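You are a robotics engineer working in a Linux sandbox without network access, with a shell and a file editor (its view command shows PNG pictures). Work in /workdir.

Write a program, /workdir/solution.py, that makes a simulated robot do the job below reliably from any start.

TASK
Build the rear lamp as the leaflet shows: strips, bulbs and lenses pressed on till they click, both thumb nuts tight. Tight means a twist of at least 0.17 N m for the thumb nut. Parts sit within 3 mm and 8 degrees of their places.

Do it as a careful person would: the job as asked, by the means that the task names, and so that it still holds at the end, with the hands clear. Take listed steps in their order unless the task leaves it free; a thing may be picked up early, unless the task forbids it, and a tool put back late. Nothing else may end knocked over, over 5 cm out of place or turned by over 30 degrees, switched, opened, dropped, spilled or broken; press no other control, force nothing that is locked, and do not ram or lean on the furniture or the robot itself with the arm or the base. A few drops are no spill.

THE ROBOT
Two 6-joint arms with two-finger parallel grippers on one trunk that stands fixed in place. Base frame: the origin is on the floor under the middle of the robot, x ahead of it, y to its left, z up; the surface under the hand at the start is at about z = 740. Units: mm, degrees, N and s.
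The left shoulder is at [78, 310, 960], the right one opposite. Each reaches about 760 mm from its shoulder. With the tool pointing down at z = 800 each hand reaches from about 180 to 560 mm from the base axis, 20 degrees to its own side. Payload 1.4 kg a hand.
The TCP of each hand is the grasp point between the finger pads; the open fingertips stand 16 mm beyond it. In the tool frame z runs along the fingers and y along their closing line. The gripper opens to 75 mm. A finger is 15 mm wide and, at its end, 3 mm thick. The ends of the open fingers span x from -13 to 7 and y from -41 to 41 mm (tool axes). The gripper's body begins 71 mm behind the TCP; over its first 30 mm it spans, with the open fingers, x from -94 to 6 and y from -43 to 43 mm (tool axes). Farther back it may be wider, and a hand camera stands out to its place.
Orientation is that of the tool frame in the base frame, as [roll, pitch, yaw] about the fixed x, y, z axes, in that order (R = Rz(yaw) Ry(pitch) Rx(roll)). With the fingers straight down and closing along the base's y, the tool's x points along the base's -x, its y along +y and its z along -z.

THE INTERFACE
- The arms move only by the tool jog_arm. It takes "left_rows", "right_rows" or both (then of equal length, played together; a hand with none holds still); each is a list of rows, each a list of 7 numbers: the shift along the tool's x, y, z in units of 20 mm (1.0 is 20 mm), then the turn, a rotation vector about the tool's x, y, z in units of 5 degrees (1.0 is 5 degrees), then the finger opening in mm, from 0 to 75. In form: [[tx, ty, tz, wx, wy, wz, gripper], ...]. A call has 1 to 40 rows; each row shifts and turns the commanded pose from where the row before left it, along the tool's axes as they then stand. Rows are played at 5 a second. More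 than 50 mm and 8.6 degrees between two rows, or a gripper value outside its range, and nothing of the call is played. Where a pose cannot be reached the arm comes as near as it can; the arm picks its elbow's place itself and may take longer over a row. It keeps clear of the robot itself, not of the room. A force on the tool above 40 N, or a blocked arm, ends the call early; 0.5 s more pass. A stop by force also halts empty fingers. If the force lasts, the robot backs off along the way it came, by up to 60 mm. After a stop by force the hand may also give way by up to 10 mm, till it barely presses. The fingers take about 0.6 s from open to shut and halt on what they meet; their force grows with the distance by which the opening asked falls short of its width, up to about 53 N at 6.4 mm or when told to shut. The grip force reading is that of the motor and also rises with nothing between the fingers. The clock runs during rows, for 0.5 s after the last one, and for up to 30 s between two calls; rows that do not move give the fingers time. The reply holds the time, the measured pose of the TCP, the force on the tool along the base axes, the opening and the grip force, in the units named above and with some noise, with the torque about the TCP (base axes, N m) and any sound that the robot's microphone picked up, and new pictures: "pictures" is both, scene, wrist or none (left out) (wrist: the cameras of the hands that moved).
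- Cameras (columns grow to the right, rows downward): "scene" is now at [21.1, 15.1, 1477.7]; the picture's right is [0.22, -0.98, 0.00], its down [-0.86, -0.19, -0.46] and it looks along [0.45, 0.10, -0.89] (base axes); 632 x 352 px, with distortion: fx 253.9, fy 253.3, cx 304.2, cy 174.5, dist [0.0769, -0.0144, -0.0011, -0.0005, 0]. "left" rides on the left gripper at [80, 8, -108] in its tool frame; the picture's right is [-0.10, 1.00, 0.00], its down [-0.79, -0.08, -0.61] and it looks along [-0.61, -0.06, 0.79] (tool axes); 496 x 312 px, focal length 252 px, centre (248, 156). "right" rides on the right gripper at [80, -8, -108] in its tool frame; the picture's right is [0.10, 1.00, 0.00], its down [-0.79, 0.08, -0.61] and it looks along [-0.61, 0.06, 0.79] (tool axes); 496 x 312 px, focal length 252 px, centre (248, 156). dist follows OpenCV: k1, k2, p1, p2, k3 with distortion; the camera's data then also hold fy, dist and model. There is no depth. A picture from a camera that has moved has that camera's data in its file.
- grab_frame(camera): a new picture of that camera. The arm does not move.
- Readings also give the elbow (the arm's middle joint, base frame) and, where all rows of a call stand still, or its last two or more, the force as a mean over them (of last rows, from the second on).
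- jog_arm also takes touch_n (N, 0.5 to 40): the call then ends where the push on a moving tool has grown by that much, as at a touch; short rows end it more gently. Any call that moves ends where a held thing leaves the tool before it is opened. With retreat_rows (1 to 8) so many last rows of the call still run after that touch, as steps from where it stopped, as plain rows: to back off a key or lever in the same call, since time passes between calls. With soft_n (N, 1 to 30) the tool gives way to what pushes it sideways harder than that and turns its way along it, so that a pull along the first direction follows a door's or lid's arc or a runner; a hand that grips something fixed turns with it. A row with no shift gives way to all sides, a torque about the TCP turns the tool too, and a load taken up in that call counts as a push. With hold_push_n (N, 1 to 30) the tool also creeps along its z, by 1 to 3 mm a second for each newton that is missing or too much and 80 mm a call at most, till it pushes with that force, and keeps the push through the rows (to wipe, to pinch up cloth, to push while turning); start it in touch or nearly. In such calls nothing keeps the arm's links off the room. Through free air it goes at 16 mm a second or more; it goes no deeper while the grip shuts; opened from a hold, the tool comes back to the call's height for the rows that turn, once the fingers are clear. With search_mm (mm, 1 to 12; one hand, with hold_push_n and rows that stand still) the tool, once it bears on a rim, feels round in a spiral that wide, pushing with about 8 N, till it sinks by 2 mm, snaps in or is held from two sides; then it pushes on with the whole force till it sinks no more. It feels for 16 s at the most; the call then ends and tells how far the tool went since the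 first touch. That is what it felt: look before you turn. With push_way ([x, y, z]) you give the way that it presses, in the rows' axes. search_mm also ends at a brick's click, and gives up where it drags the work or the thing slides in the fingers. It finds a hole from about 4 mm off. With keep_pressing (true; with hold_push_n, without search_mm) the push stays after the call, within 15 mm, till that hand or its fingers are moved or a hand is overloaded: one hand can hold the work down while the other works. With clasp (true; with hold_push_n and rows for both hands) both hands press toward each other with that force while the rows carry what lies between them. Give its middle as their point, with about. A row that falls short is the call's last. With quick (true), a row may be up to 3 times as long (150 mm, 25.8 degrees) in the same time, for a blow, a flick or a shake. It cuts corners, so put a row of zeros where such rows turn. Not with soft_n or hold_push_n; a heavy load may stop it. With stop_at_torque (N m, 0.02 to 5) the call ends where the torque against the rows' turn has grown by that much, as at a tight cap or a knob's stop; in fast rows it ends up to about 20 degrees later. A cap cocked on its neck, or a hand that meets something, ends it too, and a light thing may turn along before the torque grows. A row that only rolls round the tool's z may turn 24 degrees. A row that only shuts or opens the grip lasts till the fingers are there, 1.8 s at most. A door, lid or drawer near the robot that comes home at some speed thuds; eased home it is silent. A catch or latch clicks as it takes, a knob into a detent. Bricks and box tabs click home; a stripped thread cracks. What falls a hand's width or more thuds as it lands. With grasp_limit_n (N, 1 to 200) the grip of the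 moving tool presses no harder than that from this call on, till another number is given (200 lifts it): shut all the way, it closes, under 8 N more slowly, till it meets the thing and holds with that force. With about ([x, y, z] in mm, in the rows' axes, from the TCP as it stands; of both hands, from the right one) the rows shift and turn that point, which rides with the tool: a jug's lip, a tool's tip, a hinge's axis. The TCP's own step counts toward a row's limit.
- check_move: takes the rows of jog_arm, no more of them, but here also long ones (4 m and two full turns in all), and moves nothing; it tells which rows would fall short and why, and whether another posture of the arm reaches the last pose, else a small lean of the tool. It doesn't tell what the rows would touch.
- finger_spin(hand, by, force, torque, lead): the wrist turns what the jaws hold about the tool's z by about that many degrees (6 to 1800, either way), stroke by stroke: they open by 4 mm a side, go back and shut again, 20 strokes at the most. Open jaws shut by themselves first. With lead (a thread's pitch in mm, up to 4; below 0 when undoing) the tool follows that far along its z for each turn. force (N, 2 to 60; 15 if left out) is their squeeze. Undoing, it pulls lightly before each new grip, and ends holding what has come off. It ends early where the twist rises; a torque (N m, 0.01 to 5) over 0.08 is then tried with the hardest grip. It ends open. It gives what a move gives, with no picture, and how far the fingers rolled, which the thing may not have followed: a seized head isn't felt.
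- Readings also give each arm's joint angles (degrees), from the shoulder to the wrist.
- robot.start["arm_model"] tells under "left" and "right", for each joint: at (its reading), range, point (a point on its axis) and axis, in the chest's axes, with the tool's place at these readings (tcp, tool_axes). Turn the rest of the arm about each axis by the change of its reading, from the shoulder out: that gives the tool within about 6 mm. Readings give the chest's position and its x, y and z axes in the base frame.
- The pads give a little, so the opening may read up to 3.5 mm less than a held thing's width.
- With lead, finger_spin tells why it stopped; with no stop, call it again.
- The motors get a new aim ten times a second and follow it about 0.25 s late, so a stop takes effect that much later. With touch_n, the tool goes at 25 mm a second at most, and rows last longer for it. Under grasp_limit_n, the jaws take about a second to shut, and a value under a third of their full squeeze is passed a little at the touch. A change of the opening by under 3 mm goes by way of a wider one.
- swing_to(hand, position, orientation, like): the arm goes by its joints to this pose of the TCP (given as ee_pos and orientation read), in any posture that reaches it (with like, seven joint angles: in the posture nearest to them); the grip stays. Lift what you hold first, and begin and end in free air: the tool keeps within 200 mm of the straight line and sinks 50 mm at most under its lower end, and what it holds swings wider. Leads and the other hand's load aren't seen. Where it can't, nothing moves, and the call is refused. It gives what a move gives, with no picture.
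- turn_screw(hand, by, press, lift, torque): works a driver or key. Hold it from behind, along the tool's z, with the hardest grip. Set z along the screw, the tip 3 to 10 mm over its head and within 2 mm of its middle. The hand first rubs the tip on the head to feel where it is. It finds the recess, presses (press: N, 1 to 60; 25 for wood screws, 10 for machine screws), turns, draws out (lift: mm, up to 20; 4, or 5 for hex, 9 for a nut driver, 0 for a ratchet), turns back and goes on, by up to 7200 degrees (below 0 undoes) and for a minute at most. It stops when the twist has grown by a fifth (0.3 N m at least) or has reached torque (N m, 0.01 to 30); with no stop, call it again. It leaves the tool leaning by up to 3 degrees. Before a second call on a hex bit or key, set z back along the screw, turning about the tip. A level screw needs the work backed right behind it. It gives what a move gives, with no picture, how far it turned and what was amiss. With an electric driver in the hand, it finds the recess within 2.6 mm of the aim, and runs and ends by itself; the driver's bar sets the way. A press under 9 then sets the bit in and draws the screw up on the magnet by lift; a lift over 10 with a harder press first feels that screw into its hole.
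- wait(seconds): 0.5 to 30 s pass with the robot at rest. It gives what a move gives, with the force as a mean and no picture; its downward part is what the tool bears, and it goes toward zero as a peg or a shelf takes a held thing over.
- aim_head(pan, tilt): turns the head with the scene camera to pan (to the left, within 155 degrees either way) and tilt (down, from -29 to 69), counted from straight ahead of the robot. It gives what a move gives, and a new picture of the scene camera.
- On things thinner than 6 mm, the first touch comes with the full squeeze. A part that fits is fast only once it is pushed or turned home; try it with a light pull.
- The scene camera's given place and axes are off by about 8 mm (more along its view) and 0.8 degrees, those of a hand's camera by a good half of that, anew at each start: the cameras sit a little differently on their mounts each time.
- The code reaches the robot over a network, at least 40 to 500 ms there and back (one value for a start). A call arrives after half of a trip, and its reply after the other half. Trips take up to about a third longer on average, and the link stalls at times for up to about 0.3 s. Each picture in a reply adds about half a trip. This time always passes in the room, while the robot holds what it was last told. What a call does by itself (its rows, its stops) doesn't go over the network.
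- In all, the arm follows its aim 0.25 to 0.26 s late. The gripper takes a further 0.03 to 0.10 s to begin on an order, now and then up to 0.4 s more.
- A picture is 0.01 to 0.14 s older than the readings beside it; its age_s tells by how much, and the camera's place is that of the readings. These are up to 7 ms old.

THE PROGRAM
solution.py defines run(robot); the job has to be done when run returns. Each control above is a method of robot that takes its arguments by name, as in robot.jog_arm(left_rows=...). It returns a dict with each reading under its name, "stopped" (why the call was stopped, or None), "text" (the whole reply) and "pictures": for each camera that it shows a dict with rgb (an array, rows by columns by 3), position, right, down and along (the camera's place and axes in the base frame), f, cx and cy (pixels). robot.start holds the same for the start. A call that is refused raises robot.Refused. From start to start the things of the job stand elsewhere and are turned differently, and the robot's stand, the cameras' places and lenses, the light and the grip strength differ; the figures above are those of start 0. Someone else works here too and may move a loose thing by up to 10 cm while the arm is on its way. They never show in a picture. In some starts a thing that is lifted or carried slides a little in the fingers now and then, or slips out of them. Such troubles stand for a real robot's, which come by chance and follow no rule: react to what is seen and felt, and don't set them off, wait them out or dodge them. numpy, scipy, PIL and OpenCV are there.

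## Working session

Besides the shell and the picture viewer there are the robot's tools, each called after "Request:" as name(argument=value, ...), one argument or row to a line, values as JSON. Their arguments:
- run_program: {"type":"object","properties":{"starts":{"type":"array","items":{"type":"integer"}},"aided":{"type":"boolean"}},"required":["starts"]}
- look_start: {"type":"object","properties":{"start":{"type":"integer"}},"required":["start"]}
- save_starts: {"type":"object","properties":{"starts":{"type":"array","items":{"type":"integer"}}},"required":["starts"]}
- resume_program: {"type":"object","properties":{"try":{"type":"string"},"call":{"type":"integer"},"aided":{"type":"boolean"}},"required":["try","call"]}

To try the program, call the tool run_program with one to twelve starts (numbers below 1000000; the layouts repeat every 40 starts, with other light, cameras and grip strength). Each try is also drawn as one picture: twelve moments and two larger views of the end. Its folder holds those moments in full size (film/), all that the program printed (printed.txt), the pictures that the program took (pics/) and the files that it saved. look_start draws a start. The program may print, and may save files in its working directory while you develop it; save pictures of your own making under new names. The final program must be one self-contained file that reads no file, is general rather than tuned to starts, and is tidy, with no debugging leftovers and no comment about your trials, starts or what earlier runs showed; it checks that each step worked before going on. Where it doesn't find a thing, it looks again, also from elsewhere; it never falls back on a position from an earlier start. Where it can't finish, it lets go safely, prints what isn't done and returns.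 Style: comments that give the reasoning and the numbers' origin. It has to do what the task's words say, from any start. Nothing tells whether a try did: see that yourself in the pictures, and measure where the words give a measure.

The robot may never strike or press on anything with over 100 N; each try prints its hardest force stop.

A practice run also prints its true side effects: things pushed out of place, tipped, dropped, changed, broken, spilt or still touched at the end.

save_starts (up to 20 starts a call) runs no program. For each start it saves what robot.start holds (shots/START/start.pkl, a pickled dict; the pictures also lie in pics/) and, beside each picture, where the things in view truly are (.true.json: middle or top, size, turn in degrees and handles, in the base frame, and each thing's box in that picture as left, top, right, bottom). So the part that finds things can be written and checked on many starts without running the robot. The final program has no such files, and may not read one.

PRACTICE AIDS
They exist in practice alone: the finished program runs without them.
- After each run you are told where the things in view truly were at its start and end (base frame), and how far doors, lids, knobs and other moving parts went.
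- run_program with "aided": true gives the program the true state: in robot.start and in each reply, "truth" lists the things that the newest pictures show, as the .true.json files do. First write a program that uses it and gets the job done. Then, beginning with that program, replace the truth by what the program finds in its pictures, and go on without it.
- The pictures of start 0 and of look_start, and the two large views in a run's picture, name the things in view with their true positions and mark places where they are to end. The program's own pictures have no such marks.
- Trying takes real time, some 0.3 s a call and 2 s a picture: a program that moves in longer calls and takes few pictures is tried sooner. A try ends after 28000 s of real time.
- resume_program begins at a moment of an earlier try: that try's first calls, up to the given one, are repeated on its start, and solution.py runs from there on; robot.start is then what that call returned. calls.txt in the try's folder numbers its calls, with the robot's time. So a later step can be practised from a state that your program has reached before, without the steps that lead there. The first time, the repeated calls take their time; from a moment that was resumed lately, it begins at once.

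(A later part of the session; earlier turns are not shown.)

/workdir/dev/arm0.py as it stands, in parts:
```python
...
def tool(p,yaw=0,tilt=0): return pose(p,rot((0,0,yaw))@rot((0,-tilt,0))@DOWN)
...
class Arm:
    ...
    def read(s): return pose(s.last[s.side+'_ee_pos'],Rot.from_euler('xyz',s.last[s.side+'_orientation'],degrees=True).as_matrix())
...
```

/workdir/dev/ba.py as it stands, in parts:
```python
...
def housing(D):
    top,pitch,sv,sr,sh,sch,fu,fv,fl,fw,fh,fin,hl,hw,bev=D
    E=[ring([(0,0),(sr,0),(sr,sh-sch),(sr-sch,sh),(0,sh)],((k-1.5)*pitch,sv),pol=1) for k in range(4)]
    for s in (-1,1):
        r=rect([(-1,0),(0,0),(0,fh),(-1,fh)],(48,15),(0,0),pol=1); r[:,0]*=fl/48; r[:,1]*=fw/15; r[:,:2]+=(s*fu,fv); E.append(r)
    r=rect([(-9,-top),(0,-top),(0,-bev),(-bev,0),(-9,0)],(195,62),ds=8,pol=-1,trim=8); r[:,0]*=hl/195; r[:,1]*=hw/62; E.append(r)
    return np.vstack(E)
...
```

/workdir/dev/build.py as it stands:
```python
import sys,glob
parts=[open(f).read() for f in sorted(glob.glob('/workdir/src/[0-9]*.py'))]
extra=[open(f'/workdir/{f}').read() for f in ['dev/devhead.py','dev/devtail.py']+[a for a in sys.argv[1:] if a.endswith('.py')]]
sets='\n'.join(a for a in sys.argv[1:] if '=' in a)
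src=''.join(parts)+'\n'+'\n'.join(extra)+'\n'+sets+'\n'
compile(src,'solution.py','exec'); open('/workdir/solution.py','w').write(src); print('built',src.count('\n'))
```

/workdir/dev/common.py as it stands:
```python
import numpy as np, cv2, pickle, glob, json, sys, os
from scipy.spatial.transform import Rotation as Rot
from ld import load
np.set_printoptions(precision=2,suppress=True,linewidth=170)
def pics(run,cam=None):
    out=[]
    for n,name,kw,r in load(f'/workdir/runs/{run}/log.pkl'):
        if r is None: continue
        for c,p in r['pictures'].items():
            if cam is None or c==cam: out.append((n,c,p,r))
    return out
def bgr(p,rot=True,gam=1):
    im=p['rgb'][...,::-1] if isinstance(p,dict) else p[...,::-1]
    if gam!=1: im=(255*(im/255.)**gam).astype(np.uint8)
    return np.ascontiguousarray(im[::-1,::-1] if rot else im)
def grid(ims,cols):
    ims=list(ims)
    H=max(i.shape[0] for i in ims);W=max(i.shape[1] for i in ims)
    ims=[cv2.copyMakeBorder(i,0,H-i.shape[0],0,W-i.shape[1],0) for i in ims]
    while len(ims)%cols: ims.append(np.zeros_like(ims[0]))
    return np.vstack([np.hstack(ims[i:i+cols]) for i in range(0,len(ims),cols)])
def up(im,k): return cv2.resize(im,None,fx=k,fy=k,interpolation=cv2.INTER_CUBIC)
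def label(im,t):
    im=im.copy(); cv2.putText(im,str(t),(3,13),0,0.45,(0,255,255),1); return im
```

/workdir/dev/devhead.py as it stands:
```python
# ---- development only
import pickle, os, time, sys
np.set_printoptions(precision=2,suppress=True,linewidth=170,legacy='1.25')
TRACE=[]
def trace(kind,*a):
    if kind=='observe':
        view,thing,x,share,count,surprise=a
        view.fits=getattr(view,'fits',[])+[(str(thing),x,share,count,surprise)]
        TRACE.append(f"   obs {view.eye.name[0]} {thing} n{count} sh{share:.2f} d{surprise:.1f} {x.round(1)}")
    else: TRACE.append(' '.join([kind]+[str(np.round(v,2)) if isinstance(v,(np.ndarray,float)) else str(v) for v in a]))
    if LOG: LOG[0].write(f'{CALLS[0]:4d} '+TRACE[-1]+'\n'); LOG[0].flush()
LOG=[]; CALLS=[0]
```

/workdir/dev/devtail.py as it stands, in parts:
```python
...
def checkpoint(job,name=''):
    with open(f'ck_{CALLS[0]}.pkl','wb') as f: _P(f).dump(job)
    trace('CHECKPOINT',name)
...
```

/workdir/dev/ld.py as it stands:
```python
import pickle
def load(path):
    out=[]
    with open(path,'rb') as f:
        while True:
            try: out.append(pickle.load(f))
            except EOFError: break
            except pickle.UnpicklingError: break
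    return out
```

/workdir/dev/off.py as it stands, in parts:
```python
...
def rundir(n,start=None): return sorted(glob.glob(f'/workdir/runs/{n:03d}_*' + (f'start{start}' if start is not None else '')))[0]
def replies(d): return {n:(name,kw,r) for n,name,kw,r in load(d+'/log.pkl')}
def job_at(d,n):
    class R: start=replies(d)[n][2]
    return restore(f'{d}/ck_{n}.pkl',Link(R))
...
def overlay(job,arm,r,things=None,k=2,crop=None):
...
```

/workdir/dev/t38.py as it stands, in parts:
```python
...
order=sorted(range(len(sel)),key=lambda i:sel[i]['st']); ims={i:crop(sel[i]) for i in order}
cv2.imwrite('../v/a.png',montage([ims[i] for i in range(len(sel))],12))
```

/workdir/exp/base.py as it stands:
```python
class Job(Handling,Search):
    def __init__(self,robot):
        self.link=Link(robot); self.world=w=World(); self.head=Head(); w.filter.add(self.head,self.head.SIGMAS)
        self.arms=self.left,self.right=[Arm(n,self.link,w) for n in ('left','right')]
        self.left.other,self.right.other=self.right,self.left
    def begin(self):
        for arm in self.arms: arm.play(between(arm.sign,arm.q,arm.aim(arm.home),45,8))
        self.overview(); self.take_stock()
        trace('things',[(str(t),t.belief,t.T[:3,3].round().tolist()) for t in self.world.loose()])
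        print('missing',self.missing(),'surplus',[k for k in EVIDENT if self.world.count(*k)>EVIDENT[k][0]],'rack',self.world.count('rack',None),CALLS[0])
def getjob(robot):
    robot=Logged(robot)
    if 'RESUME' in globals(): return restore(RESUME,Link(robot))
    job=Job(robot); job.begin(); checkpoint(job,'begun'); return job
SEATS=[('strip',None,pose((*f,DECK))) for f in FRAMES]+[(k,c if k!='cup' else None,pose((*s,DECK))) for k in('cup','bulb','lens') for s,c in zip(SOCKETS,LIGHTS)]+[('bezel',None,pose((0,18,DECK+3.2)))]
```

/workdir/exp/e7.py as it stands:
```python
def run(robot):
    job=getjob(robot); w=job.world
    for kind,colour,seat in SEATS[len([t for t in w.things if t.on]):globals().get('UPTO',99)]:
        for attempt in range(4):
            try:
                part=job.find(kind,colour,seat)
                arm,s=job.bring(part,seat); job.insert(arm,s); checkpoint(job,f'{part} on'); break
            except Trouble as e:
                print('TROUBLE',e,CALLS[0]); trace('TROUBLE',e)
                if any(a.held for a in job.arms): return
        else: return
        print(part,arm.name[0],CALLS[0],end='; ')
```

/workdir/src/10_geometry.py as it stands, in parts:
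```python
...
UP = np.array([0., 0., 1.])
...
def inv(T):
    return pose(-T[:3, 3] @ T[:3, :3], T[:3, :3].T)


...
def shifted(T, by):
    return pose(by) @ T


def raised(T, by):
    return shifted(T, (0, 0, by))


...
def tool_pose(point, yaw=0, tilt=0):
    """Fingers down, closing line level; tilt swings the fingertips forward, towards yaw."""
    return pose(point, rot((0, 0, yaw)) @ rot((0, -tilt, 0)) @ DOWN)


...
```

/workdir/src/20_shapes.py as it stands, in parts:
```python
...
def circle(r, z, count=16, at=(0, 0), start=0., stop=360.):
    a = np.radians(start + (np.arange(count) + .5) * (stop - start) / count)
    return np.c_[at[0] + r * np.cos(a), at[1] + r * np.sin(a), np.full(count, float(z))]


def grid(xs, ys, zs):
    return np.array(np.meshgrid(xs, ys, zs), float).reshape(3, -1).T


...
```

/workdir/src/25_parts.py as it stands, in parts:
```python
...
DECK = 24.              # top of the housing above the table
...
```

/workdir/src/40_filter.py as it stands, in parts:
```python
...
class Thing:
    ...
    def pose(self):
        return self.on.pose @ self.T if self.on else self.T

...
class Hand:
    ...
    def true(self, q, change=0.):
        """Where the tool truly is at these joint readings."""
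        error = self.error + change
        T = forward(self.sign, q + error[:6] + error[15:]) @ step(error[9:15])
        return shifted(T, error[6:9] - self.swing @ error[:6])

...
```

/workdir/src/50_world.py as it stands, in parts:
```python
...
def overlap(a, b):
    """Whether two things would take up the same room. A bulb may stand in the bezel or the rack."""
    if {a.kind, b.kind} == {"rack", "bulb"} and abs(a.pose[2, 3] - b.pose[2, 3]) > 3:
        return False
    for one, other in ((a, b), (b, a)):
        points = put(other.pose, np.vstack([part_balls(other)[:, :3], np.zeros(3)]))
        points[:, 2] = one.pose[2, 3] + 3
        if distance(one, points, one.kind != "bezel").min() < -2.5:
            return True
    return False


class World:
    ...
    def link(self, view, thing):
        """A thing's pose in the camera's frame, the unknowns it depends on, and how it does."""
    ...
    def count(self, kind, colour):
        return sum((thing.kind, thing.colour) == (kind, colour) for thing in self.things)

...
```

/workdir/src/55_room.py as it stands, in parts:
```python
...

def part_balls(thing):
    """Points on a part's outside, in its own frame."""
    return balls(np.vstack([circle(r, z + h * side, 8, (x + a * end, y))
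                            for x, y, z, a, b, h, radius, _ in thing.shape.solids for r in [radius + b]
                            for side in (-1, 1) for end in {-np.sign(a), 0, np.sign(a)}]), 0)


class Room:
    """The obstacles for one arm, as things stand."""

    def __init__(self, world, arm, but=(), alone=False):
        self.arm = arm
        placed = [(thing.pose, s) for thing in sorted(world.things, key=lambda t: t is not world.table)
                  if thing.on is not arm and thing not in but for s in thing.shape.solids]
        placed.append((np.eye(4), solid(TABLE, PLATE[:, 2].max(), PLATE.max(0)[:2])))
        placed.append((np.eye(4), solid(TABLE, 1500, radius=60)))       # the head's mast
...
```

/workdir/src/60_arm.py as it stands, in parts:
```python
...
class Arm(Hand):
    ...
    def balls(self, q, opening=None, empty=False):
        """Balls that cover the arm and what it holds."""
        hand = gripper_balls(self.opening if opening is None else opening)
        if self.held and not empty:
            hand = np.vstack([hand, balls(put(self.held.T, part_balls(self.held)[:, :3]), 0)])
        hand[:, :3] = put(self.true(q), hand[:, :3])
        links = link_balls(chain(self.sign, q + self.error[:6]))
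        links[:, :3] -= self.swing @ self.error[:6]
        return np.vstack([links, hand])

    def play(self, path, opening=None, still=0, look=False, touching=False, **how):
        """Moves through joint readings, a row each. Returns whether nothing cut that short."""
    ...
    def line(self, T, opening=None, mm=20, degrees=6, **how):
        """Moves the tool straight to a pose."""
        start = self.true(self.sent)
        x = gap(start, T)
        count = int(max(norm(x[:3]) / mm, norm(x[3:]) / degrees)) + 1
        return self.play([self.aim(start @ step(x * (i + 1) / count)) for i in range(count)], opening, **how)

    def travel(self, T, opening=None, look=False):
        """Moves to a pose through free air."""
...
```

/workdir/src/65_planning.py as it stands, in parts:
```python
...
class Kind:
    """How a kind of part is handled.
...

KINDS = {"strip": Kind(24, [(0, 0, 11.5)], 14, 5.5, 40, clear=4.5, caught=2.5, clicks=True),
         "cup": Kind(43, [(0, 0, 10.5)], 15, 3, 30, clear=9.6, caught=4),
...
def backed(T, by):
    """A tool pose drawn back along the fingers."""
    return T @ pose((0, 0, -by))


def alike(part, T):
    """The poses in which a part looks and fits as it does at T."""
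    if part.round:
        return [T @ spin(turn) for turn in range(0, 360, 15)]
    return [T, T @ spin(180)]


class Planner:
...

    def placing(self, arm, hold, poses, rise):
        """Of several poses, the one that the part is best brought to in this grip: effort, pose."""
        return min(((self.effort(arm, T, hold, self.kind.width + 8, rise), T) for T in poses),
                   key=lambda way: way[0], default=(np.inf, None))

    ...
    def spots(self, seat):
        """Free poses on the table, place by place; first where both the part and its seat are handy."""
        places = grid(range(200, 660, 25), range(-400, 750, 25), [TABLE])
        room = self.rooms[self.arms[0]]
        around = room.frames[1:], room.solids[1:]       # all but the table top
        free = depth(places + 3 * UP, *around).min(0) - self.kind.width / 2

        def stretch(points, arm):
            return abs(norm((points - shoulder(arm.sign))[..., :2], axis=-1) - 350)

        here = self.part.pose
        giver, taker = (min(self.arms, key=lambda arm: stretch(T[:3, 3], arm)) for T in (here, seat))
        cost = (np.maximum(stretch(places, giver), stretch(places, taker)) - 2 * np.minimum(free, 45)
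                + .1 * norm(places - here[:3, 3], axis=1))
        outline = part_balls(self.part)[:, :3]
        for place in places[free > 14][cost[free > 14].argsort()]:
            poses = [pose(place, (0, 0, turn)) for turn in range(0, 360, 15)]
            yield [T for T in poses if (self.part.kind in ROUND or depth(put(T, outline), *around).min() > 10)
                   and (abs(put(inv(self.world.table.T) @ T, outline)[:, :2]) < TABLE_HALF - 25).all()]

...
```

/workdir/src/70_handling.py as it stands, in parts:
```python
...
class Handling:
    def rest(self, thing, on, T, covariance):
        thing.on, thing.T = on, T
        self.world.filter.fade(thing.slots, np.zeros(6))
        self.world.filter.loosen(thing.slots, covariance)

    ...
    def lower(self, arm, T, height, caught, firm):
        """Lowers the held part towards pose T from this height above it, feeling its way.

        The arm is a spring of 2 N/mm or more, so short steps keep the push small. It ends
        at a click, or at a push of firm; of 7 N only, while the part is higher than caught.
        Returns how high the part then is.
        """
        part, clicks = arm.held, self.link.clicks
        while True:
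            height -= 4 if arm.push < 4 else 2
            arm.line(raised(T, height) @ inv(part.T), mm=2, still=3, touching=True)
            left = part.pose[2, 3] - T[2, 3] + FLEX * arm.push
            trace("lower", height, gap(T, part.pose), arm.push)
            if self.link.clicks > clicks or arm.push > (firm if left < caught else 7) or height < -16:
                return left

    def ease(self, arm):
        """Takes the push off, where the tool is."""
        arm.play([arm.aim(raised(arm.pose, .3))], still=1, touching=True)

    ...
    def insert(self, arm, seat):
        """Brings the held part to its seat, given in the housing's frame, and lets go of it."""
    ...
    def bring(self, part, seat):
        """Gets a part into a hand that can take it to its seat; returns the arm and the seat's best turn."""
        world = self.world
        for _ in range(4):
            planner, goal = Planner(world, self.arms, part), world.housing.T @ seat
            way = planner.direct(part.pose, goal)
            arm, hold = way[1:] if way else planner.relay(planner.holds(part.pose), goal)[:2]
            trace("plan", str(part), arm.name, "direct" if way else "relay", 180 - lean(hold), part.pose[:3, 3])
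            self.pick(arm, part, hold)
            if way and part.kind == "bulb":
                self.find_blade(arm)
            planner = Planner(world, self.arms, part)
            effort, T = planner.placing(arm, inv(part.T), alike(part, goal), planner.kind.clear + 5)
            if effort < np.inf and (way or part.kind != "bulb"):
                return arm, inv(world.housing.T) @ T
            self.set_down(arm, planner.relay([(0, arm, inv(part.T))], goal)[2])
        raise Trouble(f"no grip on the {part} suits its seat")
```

View /workdir/v/a.png

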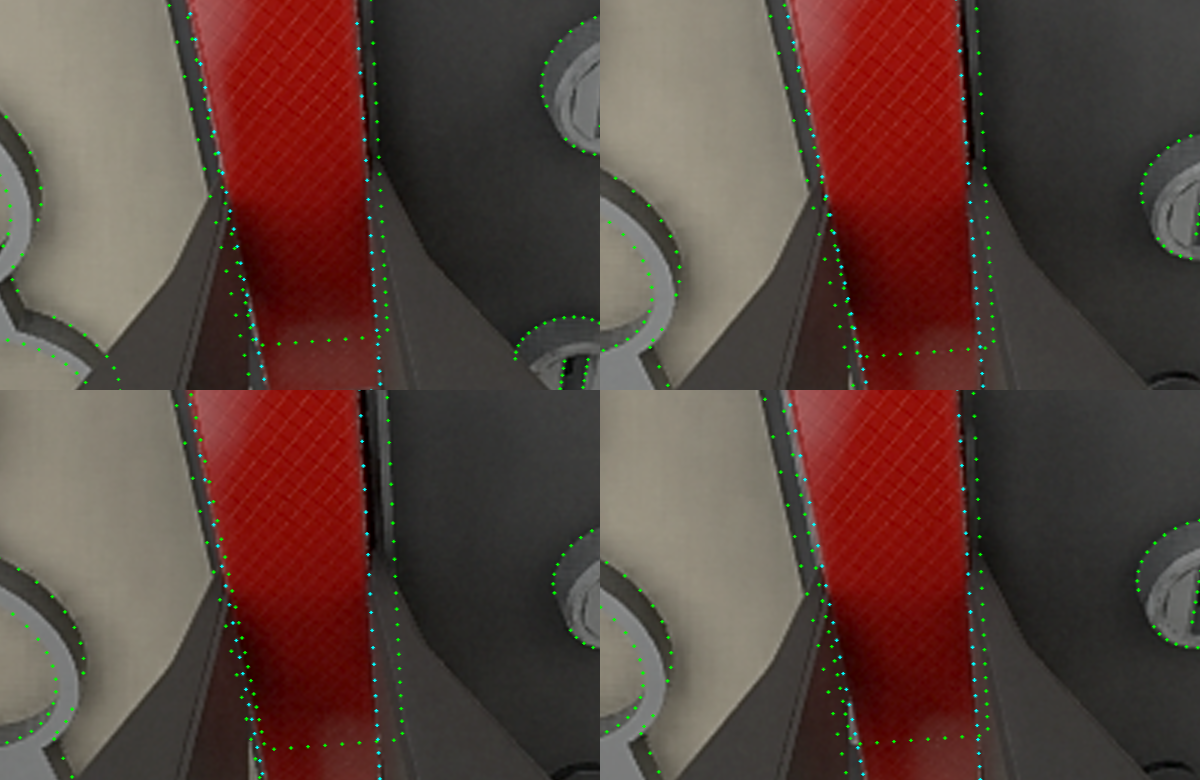

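```bash
cd /workdir/dev && export OMP_NUM_THREADS=1 && python - <<'E'
from common import *
for d in sorted(glob.glob('/workdir/runs/01[0-8]*')+glob.glob('/workdir/runs/00[7-9]*')):
    if not os.path.exists(d+'/log.pkl'): continue
    last={}; out=[]
    for n,name,kw,r in load(d+'/log.pkl'):
        if r is None: continue
        if 'snap' in r['text']: out.append(f'SNAP{n}')
        for t in r.get('truth') or []:
            if t['name']=='reflex strip' and t['centre'][2]>765 and t['centre'][2]<785:
                k=(t['centre'],t['yaw'])
                if k!=last.get(t['centre'][1]>150): out.append(f"{n}:{[int(c) for c in t['centre']]}/{t['yaw']}")
                last[t['centre'][1]>150]=k
    print(d[-10:],out[:16])
E
```

```text
007_start0 []
008_start0 []
009_start0 ['27:[357, 574, 775]/152.0', '29:[393, 250, 779]/90.0', '30:[394, 252, 778]/90.0']
010_start0 ['SNAP41']
011_start0 ['SNAP40']
012_start0 ['SNAP106']
013_start0 ['0:[394, 250, 771]/89.0', 'SNAP134']
014_start0 []
015_start0 ['27:[357, 574, 780]/152.0', '29:[394, 251, 779]/90.0', '30:[394, 250, 777]/90.0', '31:[394, 250, 774]/90.0', '32:[394, 250, 771]/90.0', 'SNAP33']
016_start0 []
017_start0 ['0:[394, 250, 771]/90.0', '42:[282, -217, 780]/92.0', '44:[392, 49, 781]/90.0', '45:[394, 48, 778]/90.0', '46:[394, 47, 774]/90.0', '48:[394, 47, 773]/90.0', '50:[394, 46, 773]/90.0', '56:[394, 45, 778]/90.0', '57:[394, 49, 779]/90.0', '58:[394, 48, 775]/90.0', '59:[394, 50, 773]/90.0', 'SNAP60', '60:[394, 50, 771]/90.0']
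018_start0 ['85:[357, 573, 782]/152.0', '87:[394, 250, 782]/90.0', '88:[394, 251, 779]/90.0', '89:[395, 251, 775]/90.0', 'SNAP90', '90:[394, 250, 771]/90.0', '91:[394, 250, 772]/90.0', '92:[394, 250, 771]/90.0', '156:[394, 251, 771]/90.0']
```

```bash
cd /workdir/dev && export OMP_NUM_THREADS=1 && python - <<'E'
from common import *
R={n:r for n,name,kw,r in load('/workdir/runs/018_start0/log.pkl')}
for n,s in ((83,'left'),(90,'left'),(99,'right'),(105,'right'),(113,'left'),(120,'left')): print(n,s,R[n][s+'_ee_pos'],R[n][s+'_orientation'])
for n in (117,120,121,123,127,128,130,131,132,138): print(n,R[n]['left_ee_pos'],R[n]['left_wrist_torque'],R[n].get('left_mean force'),[(t['centre'],t['yaw'],t['foot_top_z']) for t in R[n].get('truth') or [] if t['name']=='reflex strip'])
print(R[127]['text'])
import collections
print(sorted(int(t['yaw']) for k in range(40) for f in glob.glob(f'/workdir/shots/{k}/pics/*scene.true.json') for t in json.load(open(f))['things'] if t['name']=='reflex strip'))
E
```

```text
83 left [359.5, 573.9, 761.8] [-179.9, -1.4, 146.3]
90 left [399.0, 248.4, 784.5] [-179.1, -0.8, 84.8]
99 right [280.8, -218.0, 758.2] [178.4, 10.2, -88.5]
105 right [227.5, 5.0, 760.9] [178.2, 9.5, -91.1]
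113 left [232.0, 4.3, 761.4] [179.8, -0.7, 85.2]
120 left [398.0, 47.0, 784.9] [179.9, 0.2, 84.0]
117 [397.8, 47.4, 793.3] [0.02, -0.01, -0.02] None [([394.0, 250.0, 771.0], 90.0, [764.0, 778.0])]
120 [398.0, 47.0, 784.9] [0.01, 0.0, 0.14] [0.02, -0.24, 3.41] [([394.0, 250.0, 771.0], 90.0, [764.0, 778.0])]
121 [398.2, 47.4, 784.4] [0.05, 0.14, 0.07] [0.93, -1.04, 8.38] [([394.0, 250.0, 771.0], 90.0, [764.0, 778.0])]
123 [397.9, 47.4, 783.6] [0.06, 0.24, 0.06] [1.11, -1.97, 13.27] [([394.0, 250.0, 771.0], 90.0, [764.0, 778.0])]
127 [397.5, 48.6, 781.9] [-0.08, 0.37, 0.11] [-0.02, -1.31, 24.53] [([394.0, 250.0, 771.0], 90.0, [764.0, 778.0])]
128 [396.5, 47.3, 791.0] [0.06, -0.05, 0.03] None [([394.0, 250.0, 771.0], 90.0, [764.0, 778.0])]
130 [398.0, 46.8, 788.2] [0.0, 0.01, -0.03] [0.16, 0.22, 0.4] [([394.0, 250.0, 771.0], 90.0, [764.0, 778.0])]
131 [398.2, 47.4, 785.2] [0.03, 0.06, 0.01] [0.69, -1.32, 3.04] [([394.0, 250.0, 771.0], 90.0, [764.0, 778.0])]
132 [398.2, 47.5, 784.5] [0.03, 0.13, 0.01] [2.42, -2.87, 8.71] [([394.0, 250.0, 771.0], 90.0, [764.0, 778.0])]
138 [397.1, 48.3, 781.9] [-0.16, 0.37, 0.06] [-0.5, -1.45, 24.16] [([394.0, 250.0, 771.0], 90.0, [764.0, 778.0])]
t: 321.9
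left_ee_pos: [397.5, 48.6, 781.9]
left_orientation: [180.0, -0.8, 84.2]
left_force: [0.5, -1.3, 23.4]
left_mean force: [-0.02, -1.31, 24.53]
left_wrist_torque: [-0.08, 0.37, 0.11]
left_opening: 23.2
left_grip_force: 36.0
left_joint angles: [41.8, 49.3, 0.0, 80.4, 50.7, 90.6, -54.0]
left_elbow: [224.2, 153.2, 1132.1]
right_ee_pos: [290.2, -292.5, 998.4]
right_orientation: [178.8, 9.4, 178.9]
right_force: [0.4, -0.1, 0.1]
right_mean force: [-0.1, -0.14, 0.37]
right_wrist_torque: [0.02, -0.04, 0.03]
right_opening: 32.1
right_grip_force: 0.0
right_joint angles: [0.8, -8.1, 0.0, 107.0, 71.6, 89.1, 1.9]
right_elbow: [42.9, -300.0, 1221.0]
left joints allow a turn about the tool's z of: [60.0, -180.0]
chest position: [-0.5, -0.1, 960.0]
chest axes: [[1.0, 0.0, 0.0003], [0.0, 1.0, 0.0001], [-0.0003, -0.0001, 1.0]]
head pan, tilt: [16.9, 62.0]
[-178, -168, -158, -127, -125, -113, -108, -106, -102, -101, -100, -90, -90, -84, -77, -75, -74, -72, -53, -51, -45, -16, -15, -15, -9, 2, 27, 42, 55, 72, 84, 85, 86, 90, 123, 145, 149, 152, 158, 170, 176]
```

View /workdir/runs/018_start0/film.png

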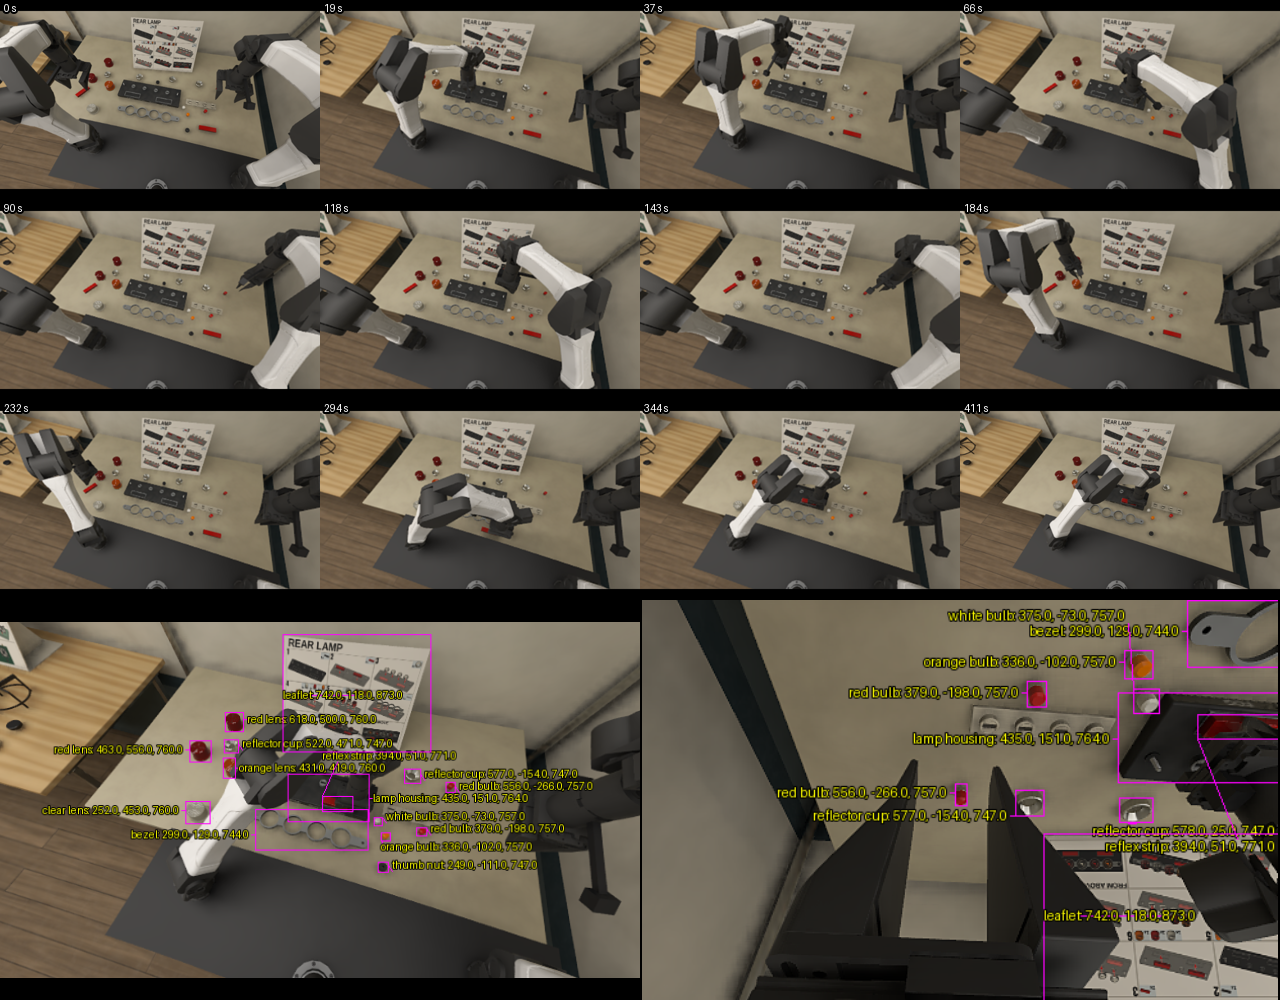

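```bash
cd /workdir && cat > dev/ed.py <<'E'
def sub(f,a,b,n=1):
    f='/workdir/src/'+f if '/' not in f else f
    s=open(f).read(); assert s.count(a)>=1,(f,a); open(f,'w').write(s.replace(a,b,n))
def cut(f,a,b,new):
    """replace from the text a up to (not including) the text b"""
    f='/workdir/src/'+f if '/' not in f else f
    s=open(f).read(); i=s.index(a); j=s.index(b,i) if b else len(s); open(f,'w').write(s[:i]+new+s[j:])
E
python - <<'E'
import sys; sys.path.insert(0,'/workdir/dev')
from ed import *
cut('55_room.py','def part_balls','class Room','''def skin(thing):
    """Points on a thing's outside, in its own frame."""
    return np.vstack([circle(radius, z + h * side, 8, (x, y)) if radius else
                      grid(x + a * np.linspace(-1, 1, 5), (y - b, y + b), [z + h * side])
                      for x, y, z, a, b, h, radius, _ in thing.shape.solids for side in (-1, 1)])


''')
sub('50_world.py','part_balls(other)[:, :3]','skin(other)')
sub('60_arm.py','part_balls(self.held)[:, :3]','skin(self.held)')
sub('65_planning.py','part_balls(self.part)[:, :3]','skin(self.part)')
sub('65_planning.py','Kind(24, [(0, 0, 11.5)], 14, 5.5, 40','Kind(24, [(0, 0, 11.5)], 14, 7.5, 40')
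sub('65_planning.py','''    def placing(self, arm, hold, poses, rise):''','''    def placing(self, arm, hold, poses, rise, margin=1):''')
sub('65_planning.py','''self.kind.width + 8, rise), T)''','''self.kind.width + 8, rise, margin), T)''')
sub('70_handling.py','''alike(part, goal), planner.kind.clear + 5)''','''alike(part, goal), planner.kind.clear + 5, -1)''')
sub('70_handling.py','''        part, clicks = arm.held, self.link.clicks
        while True:
            height -= 4 if arm.push < 4 else 2
            arm.line(raised(T, height) @ inv(part.T), mm=2, still=3, touching=True)
''','''        part, clicks, lead = arm.held, self.link.clicks, np.zeros(3)
        while True:
            height -= 4 if arm.push < 4 else 2
            if height > caught - 4:     # friction leaves the tool a little beside its command
                lead[:2] = np.clip(lead[:2] + .5 * (T - part.pose)[:2, 3], -2, 2)
            arm.line(shifted(T, lead + height * UP) @ inv(part.T), mm=2, still=3, touching=True)
''')
E
python dev/build.py exp/base.py exp/e7.py UPTO=14
```

```text
built 1780
```

Request:
run_program(
  starts=[0],
  aided=true,
)

```text
start 0: the program ran to its end; ended at 233 s after 118 calls; force stops 0; side effects: rl housing is still touched; rl strip1 is still touched; picture: runs/019_start0/film.png
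truly, at the start (base frame, mm): lamp housing middle [435.0, 150.0, 764.0], turned -90.0 degrees; reflector cup middle [550.0, 251.0, 747.0], turned -39.0 degrees; reflector cup middle [522.0, 471.0, 747.0], turned 138.0 degrees; reflector cup middle [577.0, -154.0, 747.0], turned -86.0 degrees; reflector cup middle [578.0, 25.0, 747.0], turned 146.0 degrees; bezel middle [299.0, 129.0, 744.0], turned 91.0 degrees; orange bulb middle [336.0, -102.0, 757.0], turned 132.0 degrees; orange lens middle [431.0, 419.0, 760.0], turned -159.0 degrees; red bulb middle [556.0, -266.0, 757.0], turned -157.0 degrees; red lens middle [618.0, 500.0, 760.0], turned -163.0 degrees; white bulb middle [375.0, -73.0, 757.0], turned 111.0 degrees; clear lens middle [252.0, 453.0, 760.0], turned 125.0 degrees; red bulb middle [379.0, -198.0, 757.0], turned -54.0 degrees; red lens middle [463.0, 556.0, 760.0], turned 178.0 degrees; thumb nut middle [533.0, 118.0, 747.0], turned 91.0 degrees; reflex strip middle [357.0, 574.0, 747.0], turned 152.0 degrees
truly, at the end (base frame, mm): lamp housing middle [435.0, 150.0, 764.0], turned -90.0 degrees; reflector cup middle [550.0, 251.0, 747.0], turned -39.0 degrees; reflector cup middle [522.0, 471.0, 747.0], turned 138.0 degrees; reflector cup middle [578.0, 25.0, 747.0], turned 146.0 degrees; bezel middle [299.0, 129.0, 744.0], turned 91.0 degrees; orange bulb middle [336.0, -102.0, 757.0], turned 132.0 degrees; orange lens middle [431.0, 419.0, 760.0], turned -159.0 degrees; red lens middle [618.0, 500.0, 760.0], turned -163.0 degrees; white bulb middle [375.0, -73.0, 757.0], turned 111.0 degrees; clear lens middle [252.0, 453.0, 760.0], turned 125.0 degrees; red lens middle [463.0, 556.0, 760.0], turned 178.0 degrees; thumb nut middle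 [533.0, 118.0, 747.0], turned 91.0 degrees; reflex strip middle [394.0, 249.0, 771.0], turned 90.0 degrees; thumb nut middle [249.0, -111.0, 747.0], turned 52.0 degrees; reflex strip middle [394.0, 50.0, 772.0], turned 90.0 degrees; leaflet middle [742.0, 118.0, 873.0], turned -84.0 degrees
missing [] surplus [] rack 1 33
strip l 49; TROUBLE the strip doesn't go in 118
```

```bash
cd /workdir && grep -E "COMPARE|plan|blade|forget|TROUBLE|heard" runs/019_start0/trace.txt | sed 's/jog_arm.*heard/heard/' | cut -c1-170 | head -70
```

```text
  33 plan strip left direct 0.0 [357.26 572.26 740.1 ]
  42 COMPARE strip [1.01 0.26 0.46] -0.14
  45 heard: snap
  49 plan strip right direct 0.0 [ 280.41 -221.01  740.04]
 118 TROUBLE the strip doesn't go in
```

```bash
cd /workdir && ls -l --time-style=full-iso runs/019_start0/ | awk '{print $7,$9}' | sort | cut -c1-8,19- | tr '\n' ' '; echo; sed -n '/^  49 plan/,/^  72 /p' runs/019_start0/trace.txt | grep -vE "recognise|obs . (cup|nut|red|ora|whi|rack|bez)" | cut -c1-170
```

```text
  00:00:00 calls.txt 00:00:00 film.png 02:41:50 solution.py 02:43:27 ck_33.pkl 02:43:52 ck_42.pkl 02:44:07 ck_49.pkl 02:44:33 ck_58.pkl 02:45:02 ck_69.pkl 02:45:32 ck_81.pkl 02:45:59 ck_92.pkl 02:46:33 ck_103.pkl 02:47:02 pics 02:47:02 ck_114.pkl 02:47:13 log.pkl 02:47:13 printed.txt 02:47:13 trace.txt 02:47:52 film 
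  49 plan strip right direct 0.0 [ 280.41 -221.01  740.04]
  50 jog_arm l 22  t=118.9 p=[78.6, 514.8, 979.6] F=[0.3, -0.5, -0.8] Mz=-0.04 o=31.9 g=0.1
  51 jog_arm r 13  t=122.2 p=[281.2, -218.6, 824.1] F=[-0.8, 0.0, 0.9] Mz=-0.01 o=38.0 g=0.0
  51    obs r housing n20 sh1.00 d0.7 [ 0.4 -1.1 -1.1 -0.1 -0.1  0. ]
  51    obs r strip n73 sh0.78 d1.6 [ 0.4  0.1 -0.  -0.   0.  -0.2]
  52 jog_arm r 4  t=123.9 p=[281.5, -219.0, 773.8] F=[0.0, -0.4, 1.2] Mz=0.03 o=38.0 g=0.0
  52    obs r housing n0 sh0.00 d0.0 [0. 0. 0. 0. 0. 0.]
  53 jog_arm r 4  t=125.6 p=[282.5, -217.8, 758.4] F=[-0.26, -0.42, 1.57] Mz=-0.02 o=38.0 g=0.2
  53 at grip [ 0.17 -0.49  0.71  0.06  0.1  -0.36]
  54 jog_arm r 2 {'grasp_limit_n': 40} t=127.1 p=[282.4, -217.5, 758.1] F=[-0.19, 0.01, 0.36] Mz=0.04 o=23.2 g=34.8
  55 jog_arm r 2  t=128.2 p=[282.0, -217.4, 769.6] F=[0.2, 0.2, -2.2] Mz=0.02 o=23.2 g=34.9
  56 jog_arm r 2  t=129.2 p=[281.5, -217.9, 792.5] F=[0.4, -0.5, -3.1] Mz=0.0 o=23.2 g=35.0
  57 jog_arm r 17  t=133.4 p=[393.8, 46.6, 827.4] F=[0.5, 1.2, -0.3] Mz=-0.05 o=23.2 g=35.5
  57    obs r housing n156 sh0.82 d2.4 [0.6 0.9 1.8 0.2 0.  0.1]
  57    obs r strip n73 sh0.71 d1.3 [ 1.1  0.   0.6 -0.  -0.7 -0.2]
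  58 jog_arm r 5  t=135.2 p=[395.0, 44.5, 795.0] F=[4.0, 5.8, -1.1] Mz=-0.01 o=23.2 g=35.7
  58    obs r housing n145 sh0.69 d1.4 [ 0.9 -0.4 -0.3 -0.  -0.1 -0.1]
  58    obs r strip n73 sh0.71 d1.4 [-0.2 -0.2  0.4  0.   0.3  0. ]
  58 CHECKPOINT strip over
  59 jog_arm r 4  t=136.9 p=[393.7, 44.6, 791.8] F=[1.6, 2.08, -0.25] Mz=0.04 o=23.2 g=35.3
  60 jog_arm r 5  t=138.6 p=[395.0, 45.5, 788.4] F=[-3.14, -3.82, 0.49] Mz=0.02 o=23.2 g=34.9
  60 lower 2.5 [ 0.52 -0.97  2.76  0.15  0.24  0.15] 0.49
  61 jog_arm r 6  t=140.4 p=[394.7, 44.7, 786.9] F=[0.85, 2.05, 3.78] Mz=0.02 o=23.2 g=36.0
  61 lower -1.5 [-0.34 -0.68  1.29 -0.05  0.24  0.05] 3.78
  62 jog_arm r 5  t=142.1 p=[394.5, 44.1, 785.0] F=[-0.85, 1.15, 7.78] Mz=0.02 o=23.2 g=35.1
  62 lower -5.5 [-1.01 -0.42 -0.62  0.05  0.34  0.05] 7.78
  63 jog_arm r 5  t=143.8 p=[394.4, 44.1, 784.6] F=[-3.13, -1.5, 8.87] Mz=0.04 o=23.2 g=35.3
  63 lower -7.5 [-1.04 -0.32 -1.03  0.05  0.44  0.05] 8.87
  64 jog_arm r 4  t=145.3 p=[394.4, 44.0, 784.4] F=[0.11, 2.53, 11.8] Mz=0.04 o=23.2 g=35.1
  64 lower -9.5 [-1.15 -0.32 -1.23  0.06  0.43 -0.05] 11.8
  65 jog_arm r 4  t=146.8 p=[394.3, 43.8, 783.9] F=[1.92, 4.76, 14.96] Mz=0.02 o=23.2 g=35.4
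  65 lower -11.5 [-1.36 -0.21 -1.73  0.06  0.43 -0.05] 14.96
  66 jog_arm r 5  t=148.5 p=[394.3, 43.5, 783.9] F=[0.68, 3.25, 15.39] Mz=0.02 o=23.2 g=35.1
  66 lower -13.5 [-1.68 -0.23 -1.71 -0.05  0.44  0.05] 15.39
  67 jog_arm r 4  t=149.9 p=[394.1, 43.5, 783.5] F=[0.38, 2.04, 18.15] Mz=-0.01 o=23.2 g=35.0
  67 lower -15.5 [-1.72 -0.03 -2.11 -0.04  0.54  0.05] 18.15
  68 jog_arm r 4  t=151.4 p=[394.3, 43.5, 782.8] F=[-2.04, -0.14, 18.66] Mz=0.0 o=23.2 g=35.3
  68 lower -17.5 [-1.74 -0.2  -2.83  0.06  0.64  0.04] 18.66
  69 jog_arm r 4  t=152.9 p=[395.6, 44.9, 793.0] F=[-0.6, -0.4, -2.0] Mz=0.01 o=23.2 g=35.4
  69    obs r housing n133 sh0.72 d2.3 [-0.8  0.3  0.9  0.1  0.2 -0.1]
  69    obs r strip n73 sh0.77 d1.6 [-1.  -0.1  1.4 -0.   2.3 -0.2]
  69 CHECKPOINT strip over
  70 jog_arm r 4  t=154.5 p=[394.9, 46.0, 789.5] F=[2.75, 3.51, -0.83] Mz=0.0 o=23.2 g=35.1
  71 jog_arm r 5  t=156.2 p=[393.7, 47.0, 786.4] F=[-0.03, 0.14, -0.5] Mz=-0.02 o=23.2 g=36.1
  71 lower 2.5 [ 0.94  0.52  1.88  0.02 -0.1  -0.02] -0.5
  72 jog_arm r 6  t=158.1 p=[393.9, 46.6, 785.2] F=[5.04, 5.58, 4.5] Mz=-0.02 o=23.2 g=35.1
```

```bash
cd /workdir/dev && export OMP_NUM_THREADS=1 && python - <<'E'
from off import *
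d=rundir(19); R=replies(d); ims=[]
ns=sorted(int(f.split('_')[-1][:-4]) for f in glob.glob(d+'/ck_*'))
print(ns)
for n in ns[3:5]:
    job=job_at(d,n); ims.append(overlay(job,job.right,R[n][2],k=1.3))
for n in ns[3:5]:
    ims.append(cv2.resize(bgr(R[n][2]['pictures']['right'],False,.6)[:156,124:372],None,fx=2.6,fy=2.6,interpolation=cv2.INTER_CUBIC))
cv2.imwrite('../v/a.png',montage(ims,2))
E
```

```text
[33, 42, 49, 58, 69, 81, 92, 103, 114]
```

View /workdir/v/a.png

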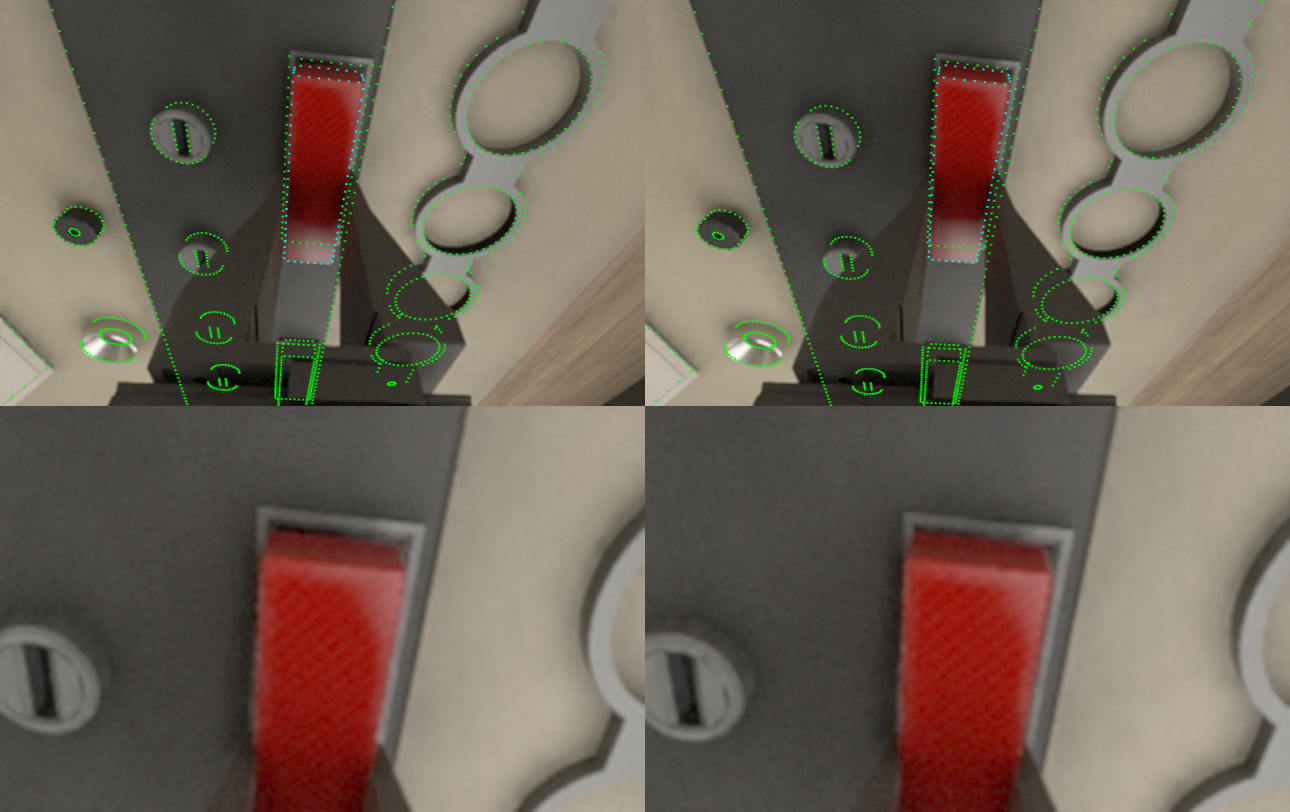

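```bash
cd /workdir && cat > exp/e8.py <<'E'
def tr(job,name): return [(t['centre'],t['yaw'],t['foot_top_z'],t['size']) for t in job.link.reply.get('truth') or [] if t['name'].endswith(name)]
def run(robot):
    job=getjob(robot); w=job.world; arm=job.right; part=arm.held; arm.sent=arm.q
    job.ease(arm); tool=arm.pose
    arm.play([],32,still=3); arm.held=None; T=inv(w.housing.T)@tool@part.T; job.rest(part,w.housing,T,np.eye(6))
    arm.line(backed(tool,20),mm=10,look=True); print(tr(job,'strip'))
    c=w.housing.T@pose((100,-41,DECK))
    arm.travel(tool_pose(c[:3,3]+(-45,-45,35),25,40),60,look=True); print(tr(job,'strip'),tr(job,'housing'))
    checkpoint(job,'seen')
    arm.travel(raised(tool,20),0)
    for z in (8,4,0,-4):
        arm.line(raised(tool,z),mm=2,still=3,touching=True); print(z,arm.push,job.link.clicks,end='; ')
        if job.link.clicks: break
    arm.line(raised(tool,30),look=True); print(tr(job,'strip'))
E
python dev/build.py exp/base.py exp/e8.py "RESUME='/workdir/runs/019_start0/ck_58.pkl'"
```

```text
built 1782
```

Request:
resume_program(
  try="019_start0",
  call=64,
  aided=true,
)

```text
start 0: the program ran to its end; ended at 166 s after 10 calls; force stops 0; side effects: none; picture: runs/020_start0/film.png
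truly, at the start (base frame, mm): lamp housing middle [435.0, 150.0, 764.0], turned -90.0 degrees; reflector cup middle [550.0, 251.0, 747.0], turned -39.0 degrees; reflector cup middle [522.0, 471.0, 747.0], turned 138.0 degrees; reflector cup middle [577.0, -154.0, 747.0], turned -86.0 degrees; reflector cup middle [578.0, 25.0, 747.0], turned 146.0 degrees; bezel middle [299.0, 129.0, 744.0], turned 91.0 degrees; orange bulb middle [336.0, -102.0, 757.0], turned 132.0 degrees; orange lens middle [431.0, 419.0, 760.0], turned -159.0 degrees; red bulb middle [556.0, -266.0, 757.0], turned -157.0 degrees; red lens middle [618.0, 500.0, 760.0], turned -163.0 degrees; white bulb middle [375.0, -73.0, 757.0], turned 111.0 degrees; clear lens middle [252.0, 453.0, 760.0], turned 125.0 degrees; red bulb middle [379.0, -198.0, 757.0], turned -54.0 degrees; red lens middle [463.0, 556.0, 760.0], turned 178.0 degrees; thumb nut middle [533.0, 118.0, 747.0], turned 91.0 degrees; reflex strip middle [357.0, 574.0, 747.0], turned 152.0 degrees
truly, at the end (base frame, mm): lamp housing middle [435.0, 150.0, 764.0], turned -90.0 degrees; reflector cup middle [550.0, 251.0, 747.0], turned -39.0 degrees; reflector cup middle [522.0, 471.0, 747.0], turned 138.0 degrees; reflector cup middle [577.0, -154.0, 747.0], turned -86.0 degrees; reflector cup middle [578.0, 25.0, 747.0], turned 146.0 degrees; bezel middle [299.0, 129.0, 744.0], turned 91.0 degrees; orange lens middle [431.0, 419.0, 760.0], turned -159.0 degrees; red bulb middle [556.0, -266.0, 757.0], turned -157.0 degrees; red lens middle [618.0, 500.0, 760.0], turned -163.0 degrees; white bulb middle [375.0, -73.0, 757.0], turned 111.0 degrees; clear lens middle [252.0, 453.0, 760.0], turned 125.0 degrees; red lens middle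 [463.0, 556.0, 760.0], turned 178.0 degrees; thumb nut middle [533.0, 118.0, 747.0], turned 91.0 degrees; reflex strip middle [394.0, 250.0, 771.0], turned 90.0 degrees; thumb nut middle [249.0, -111.0, 747.0], turned 52.0 degrees; reflex strip middle [394.0, 47.0, 773.0], turned 90.0 degrees
[([394.0, 250.0, 771.0], 90.0, [764.0, 778.0], [90.0, 24.0, 14.0])]
[([394.0, 250.0, 771.0], 90.0, [764.0, 778.0], [90.0, 24.0, 14.0])] [([435.0, 150.0, 764.0], -90.0, [740.0, 789.0], [390.0, 124.0, 49.0])]
8 5.03 0; 4 11.44 0; 0 15.0 0; -4 17.73 0; [([394.0, 250.0, 771.0], 90.0, [764.0, 778.0], [90.0, 24.0, 14.0])]
```

```bash
cd /workdir/dev && export OMP_NUM_THREADS=1 && python - <<'E'
from off import *
d=rundir(20); R=replies(d); ims=[]
for n,(name,kw,r) in R.items():
    if 'right' in r['pictures'] and n: ims.append(cv2.resize(bgr(r['pictures']['right'],False,.6)[:200,100:396],None,fx=2.1,fy=2.1,interpolation=cv2.INTER_CUBIC))
cv2.imwrite('../v/a.png',montage(ims,2))
E
```

```text
(no output)
```

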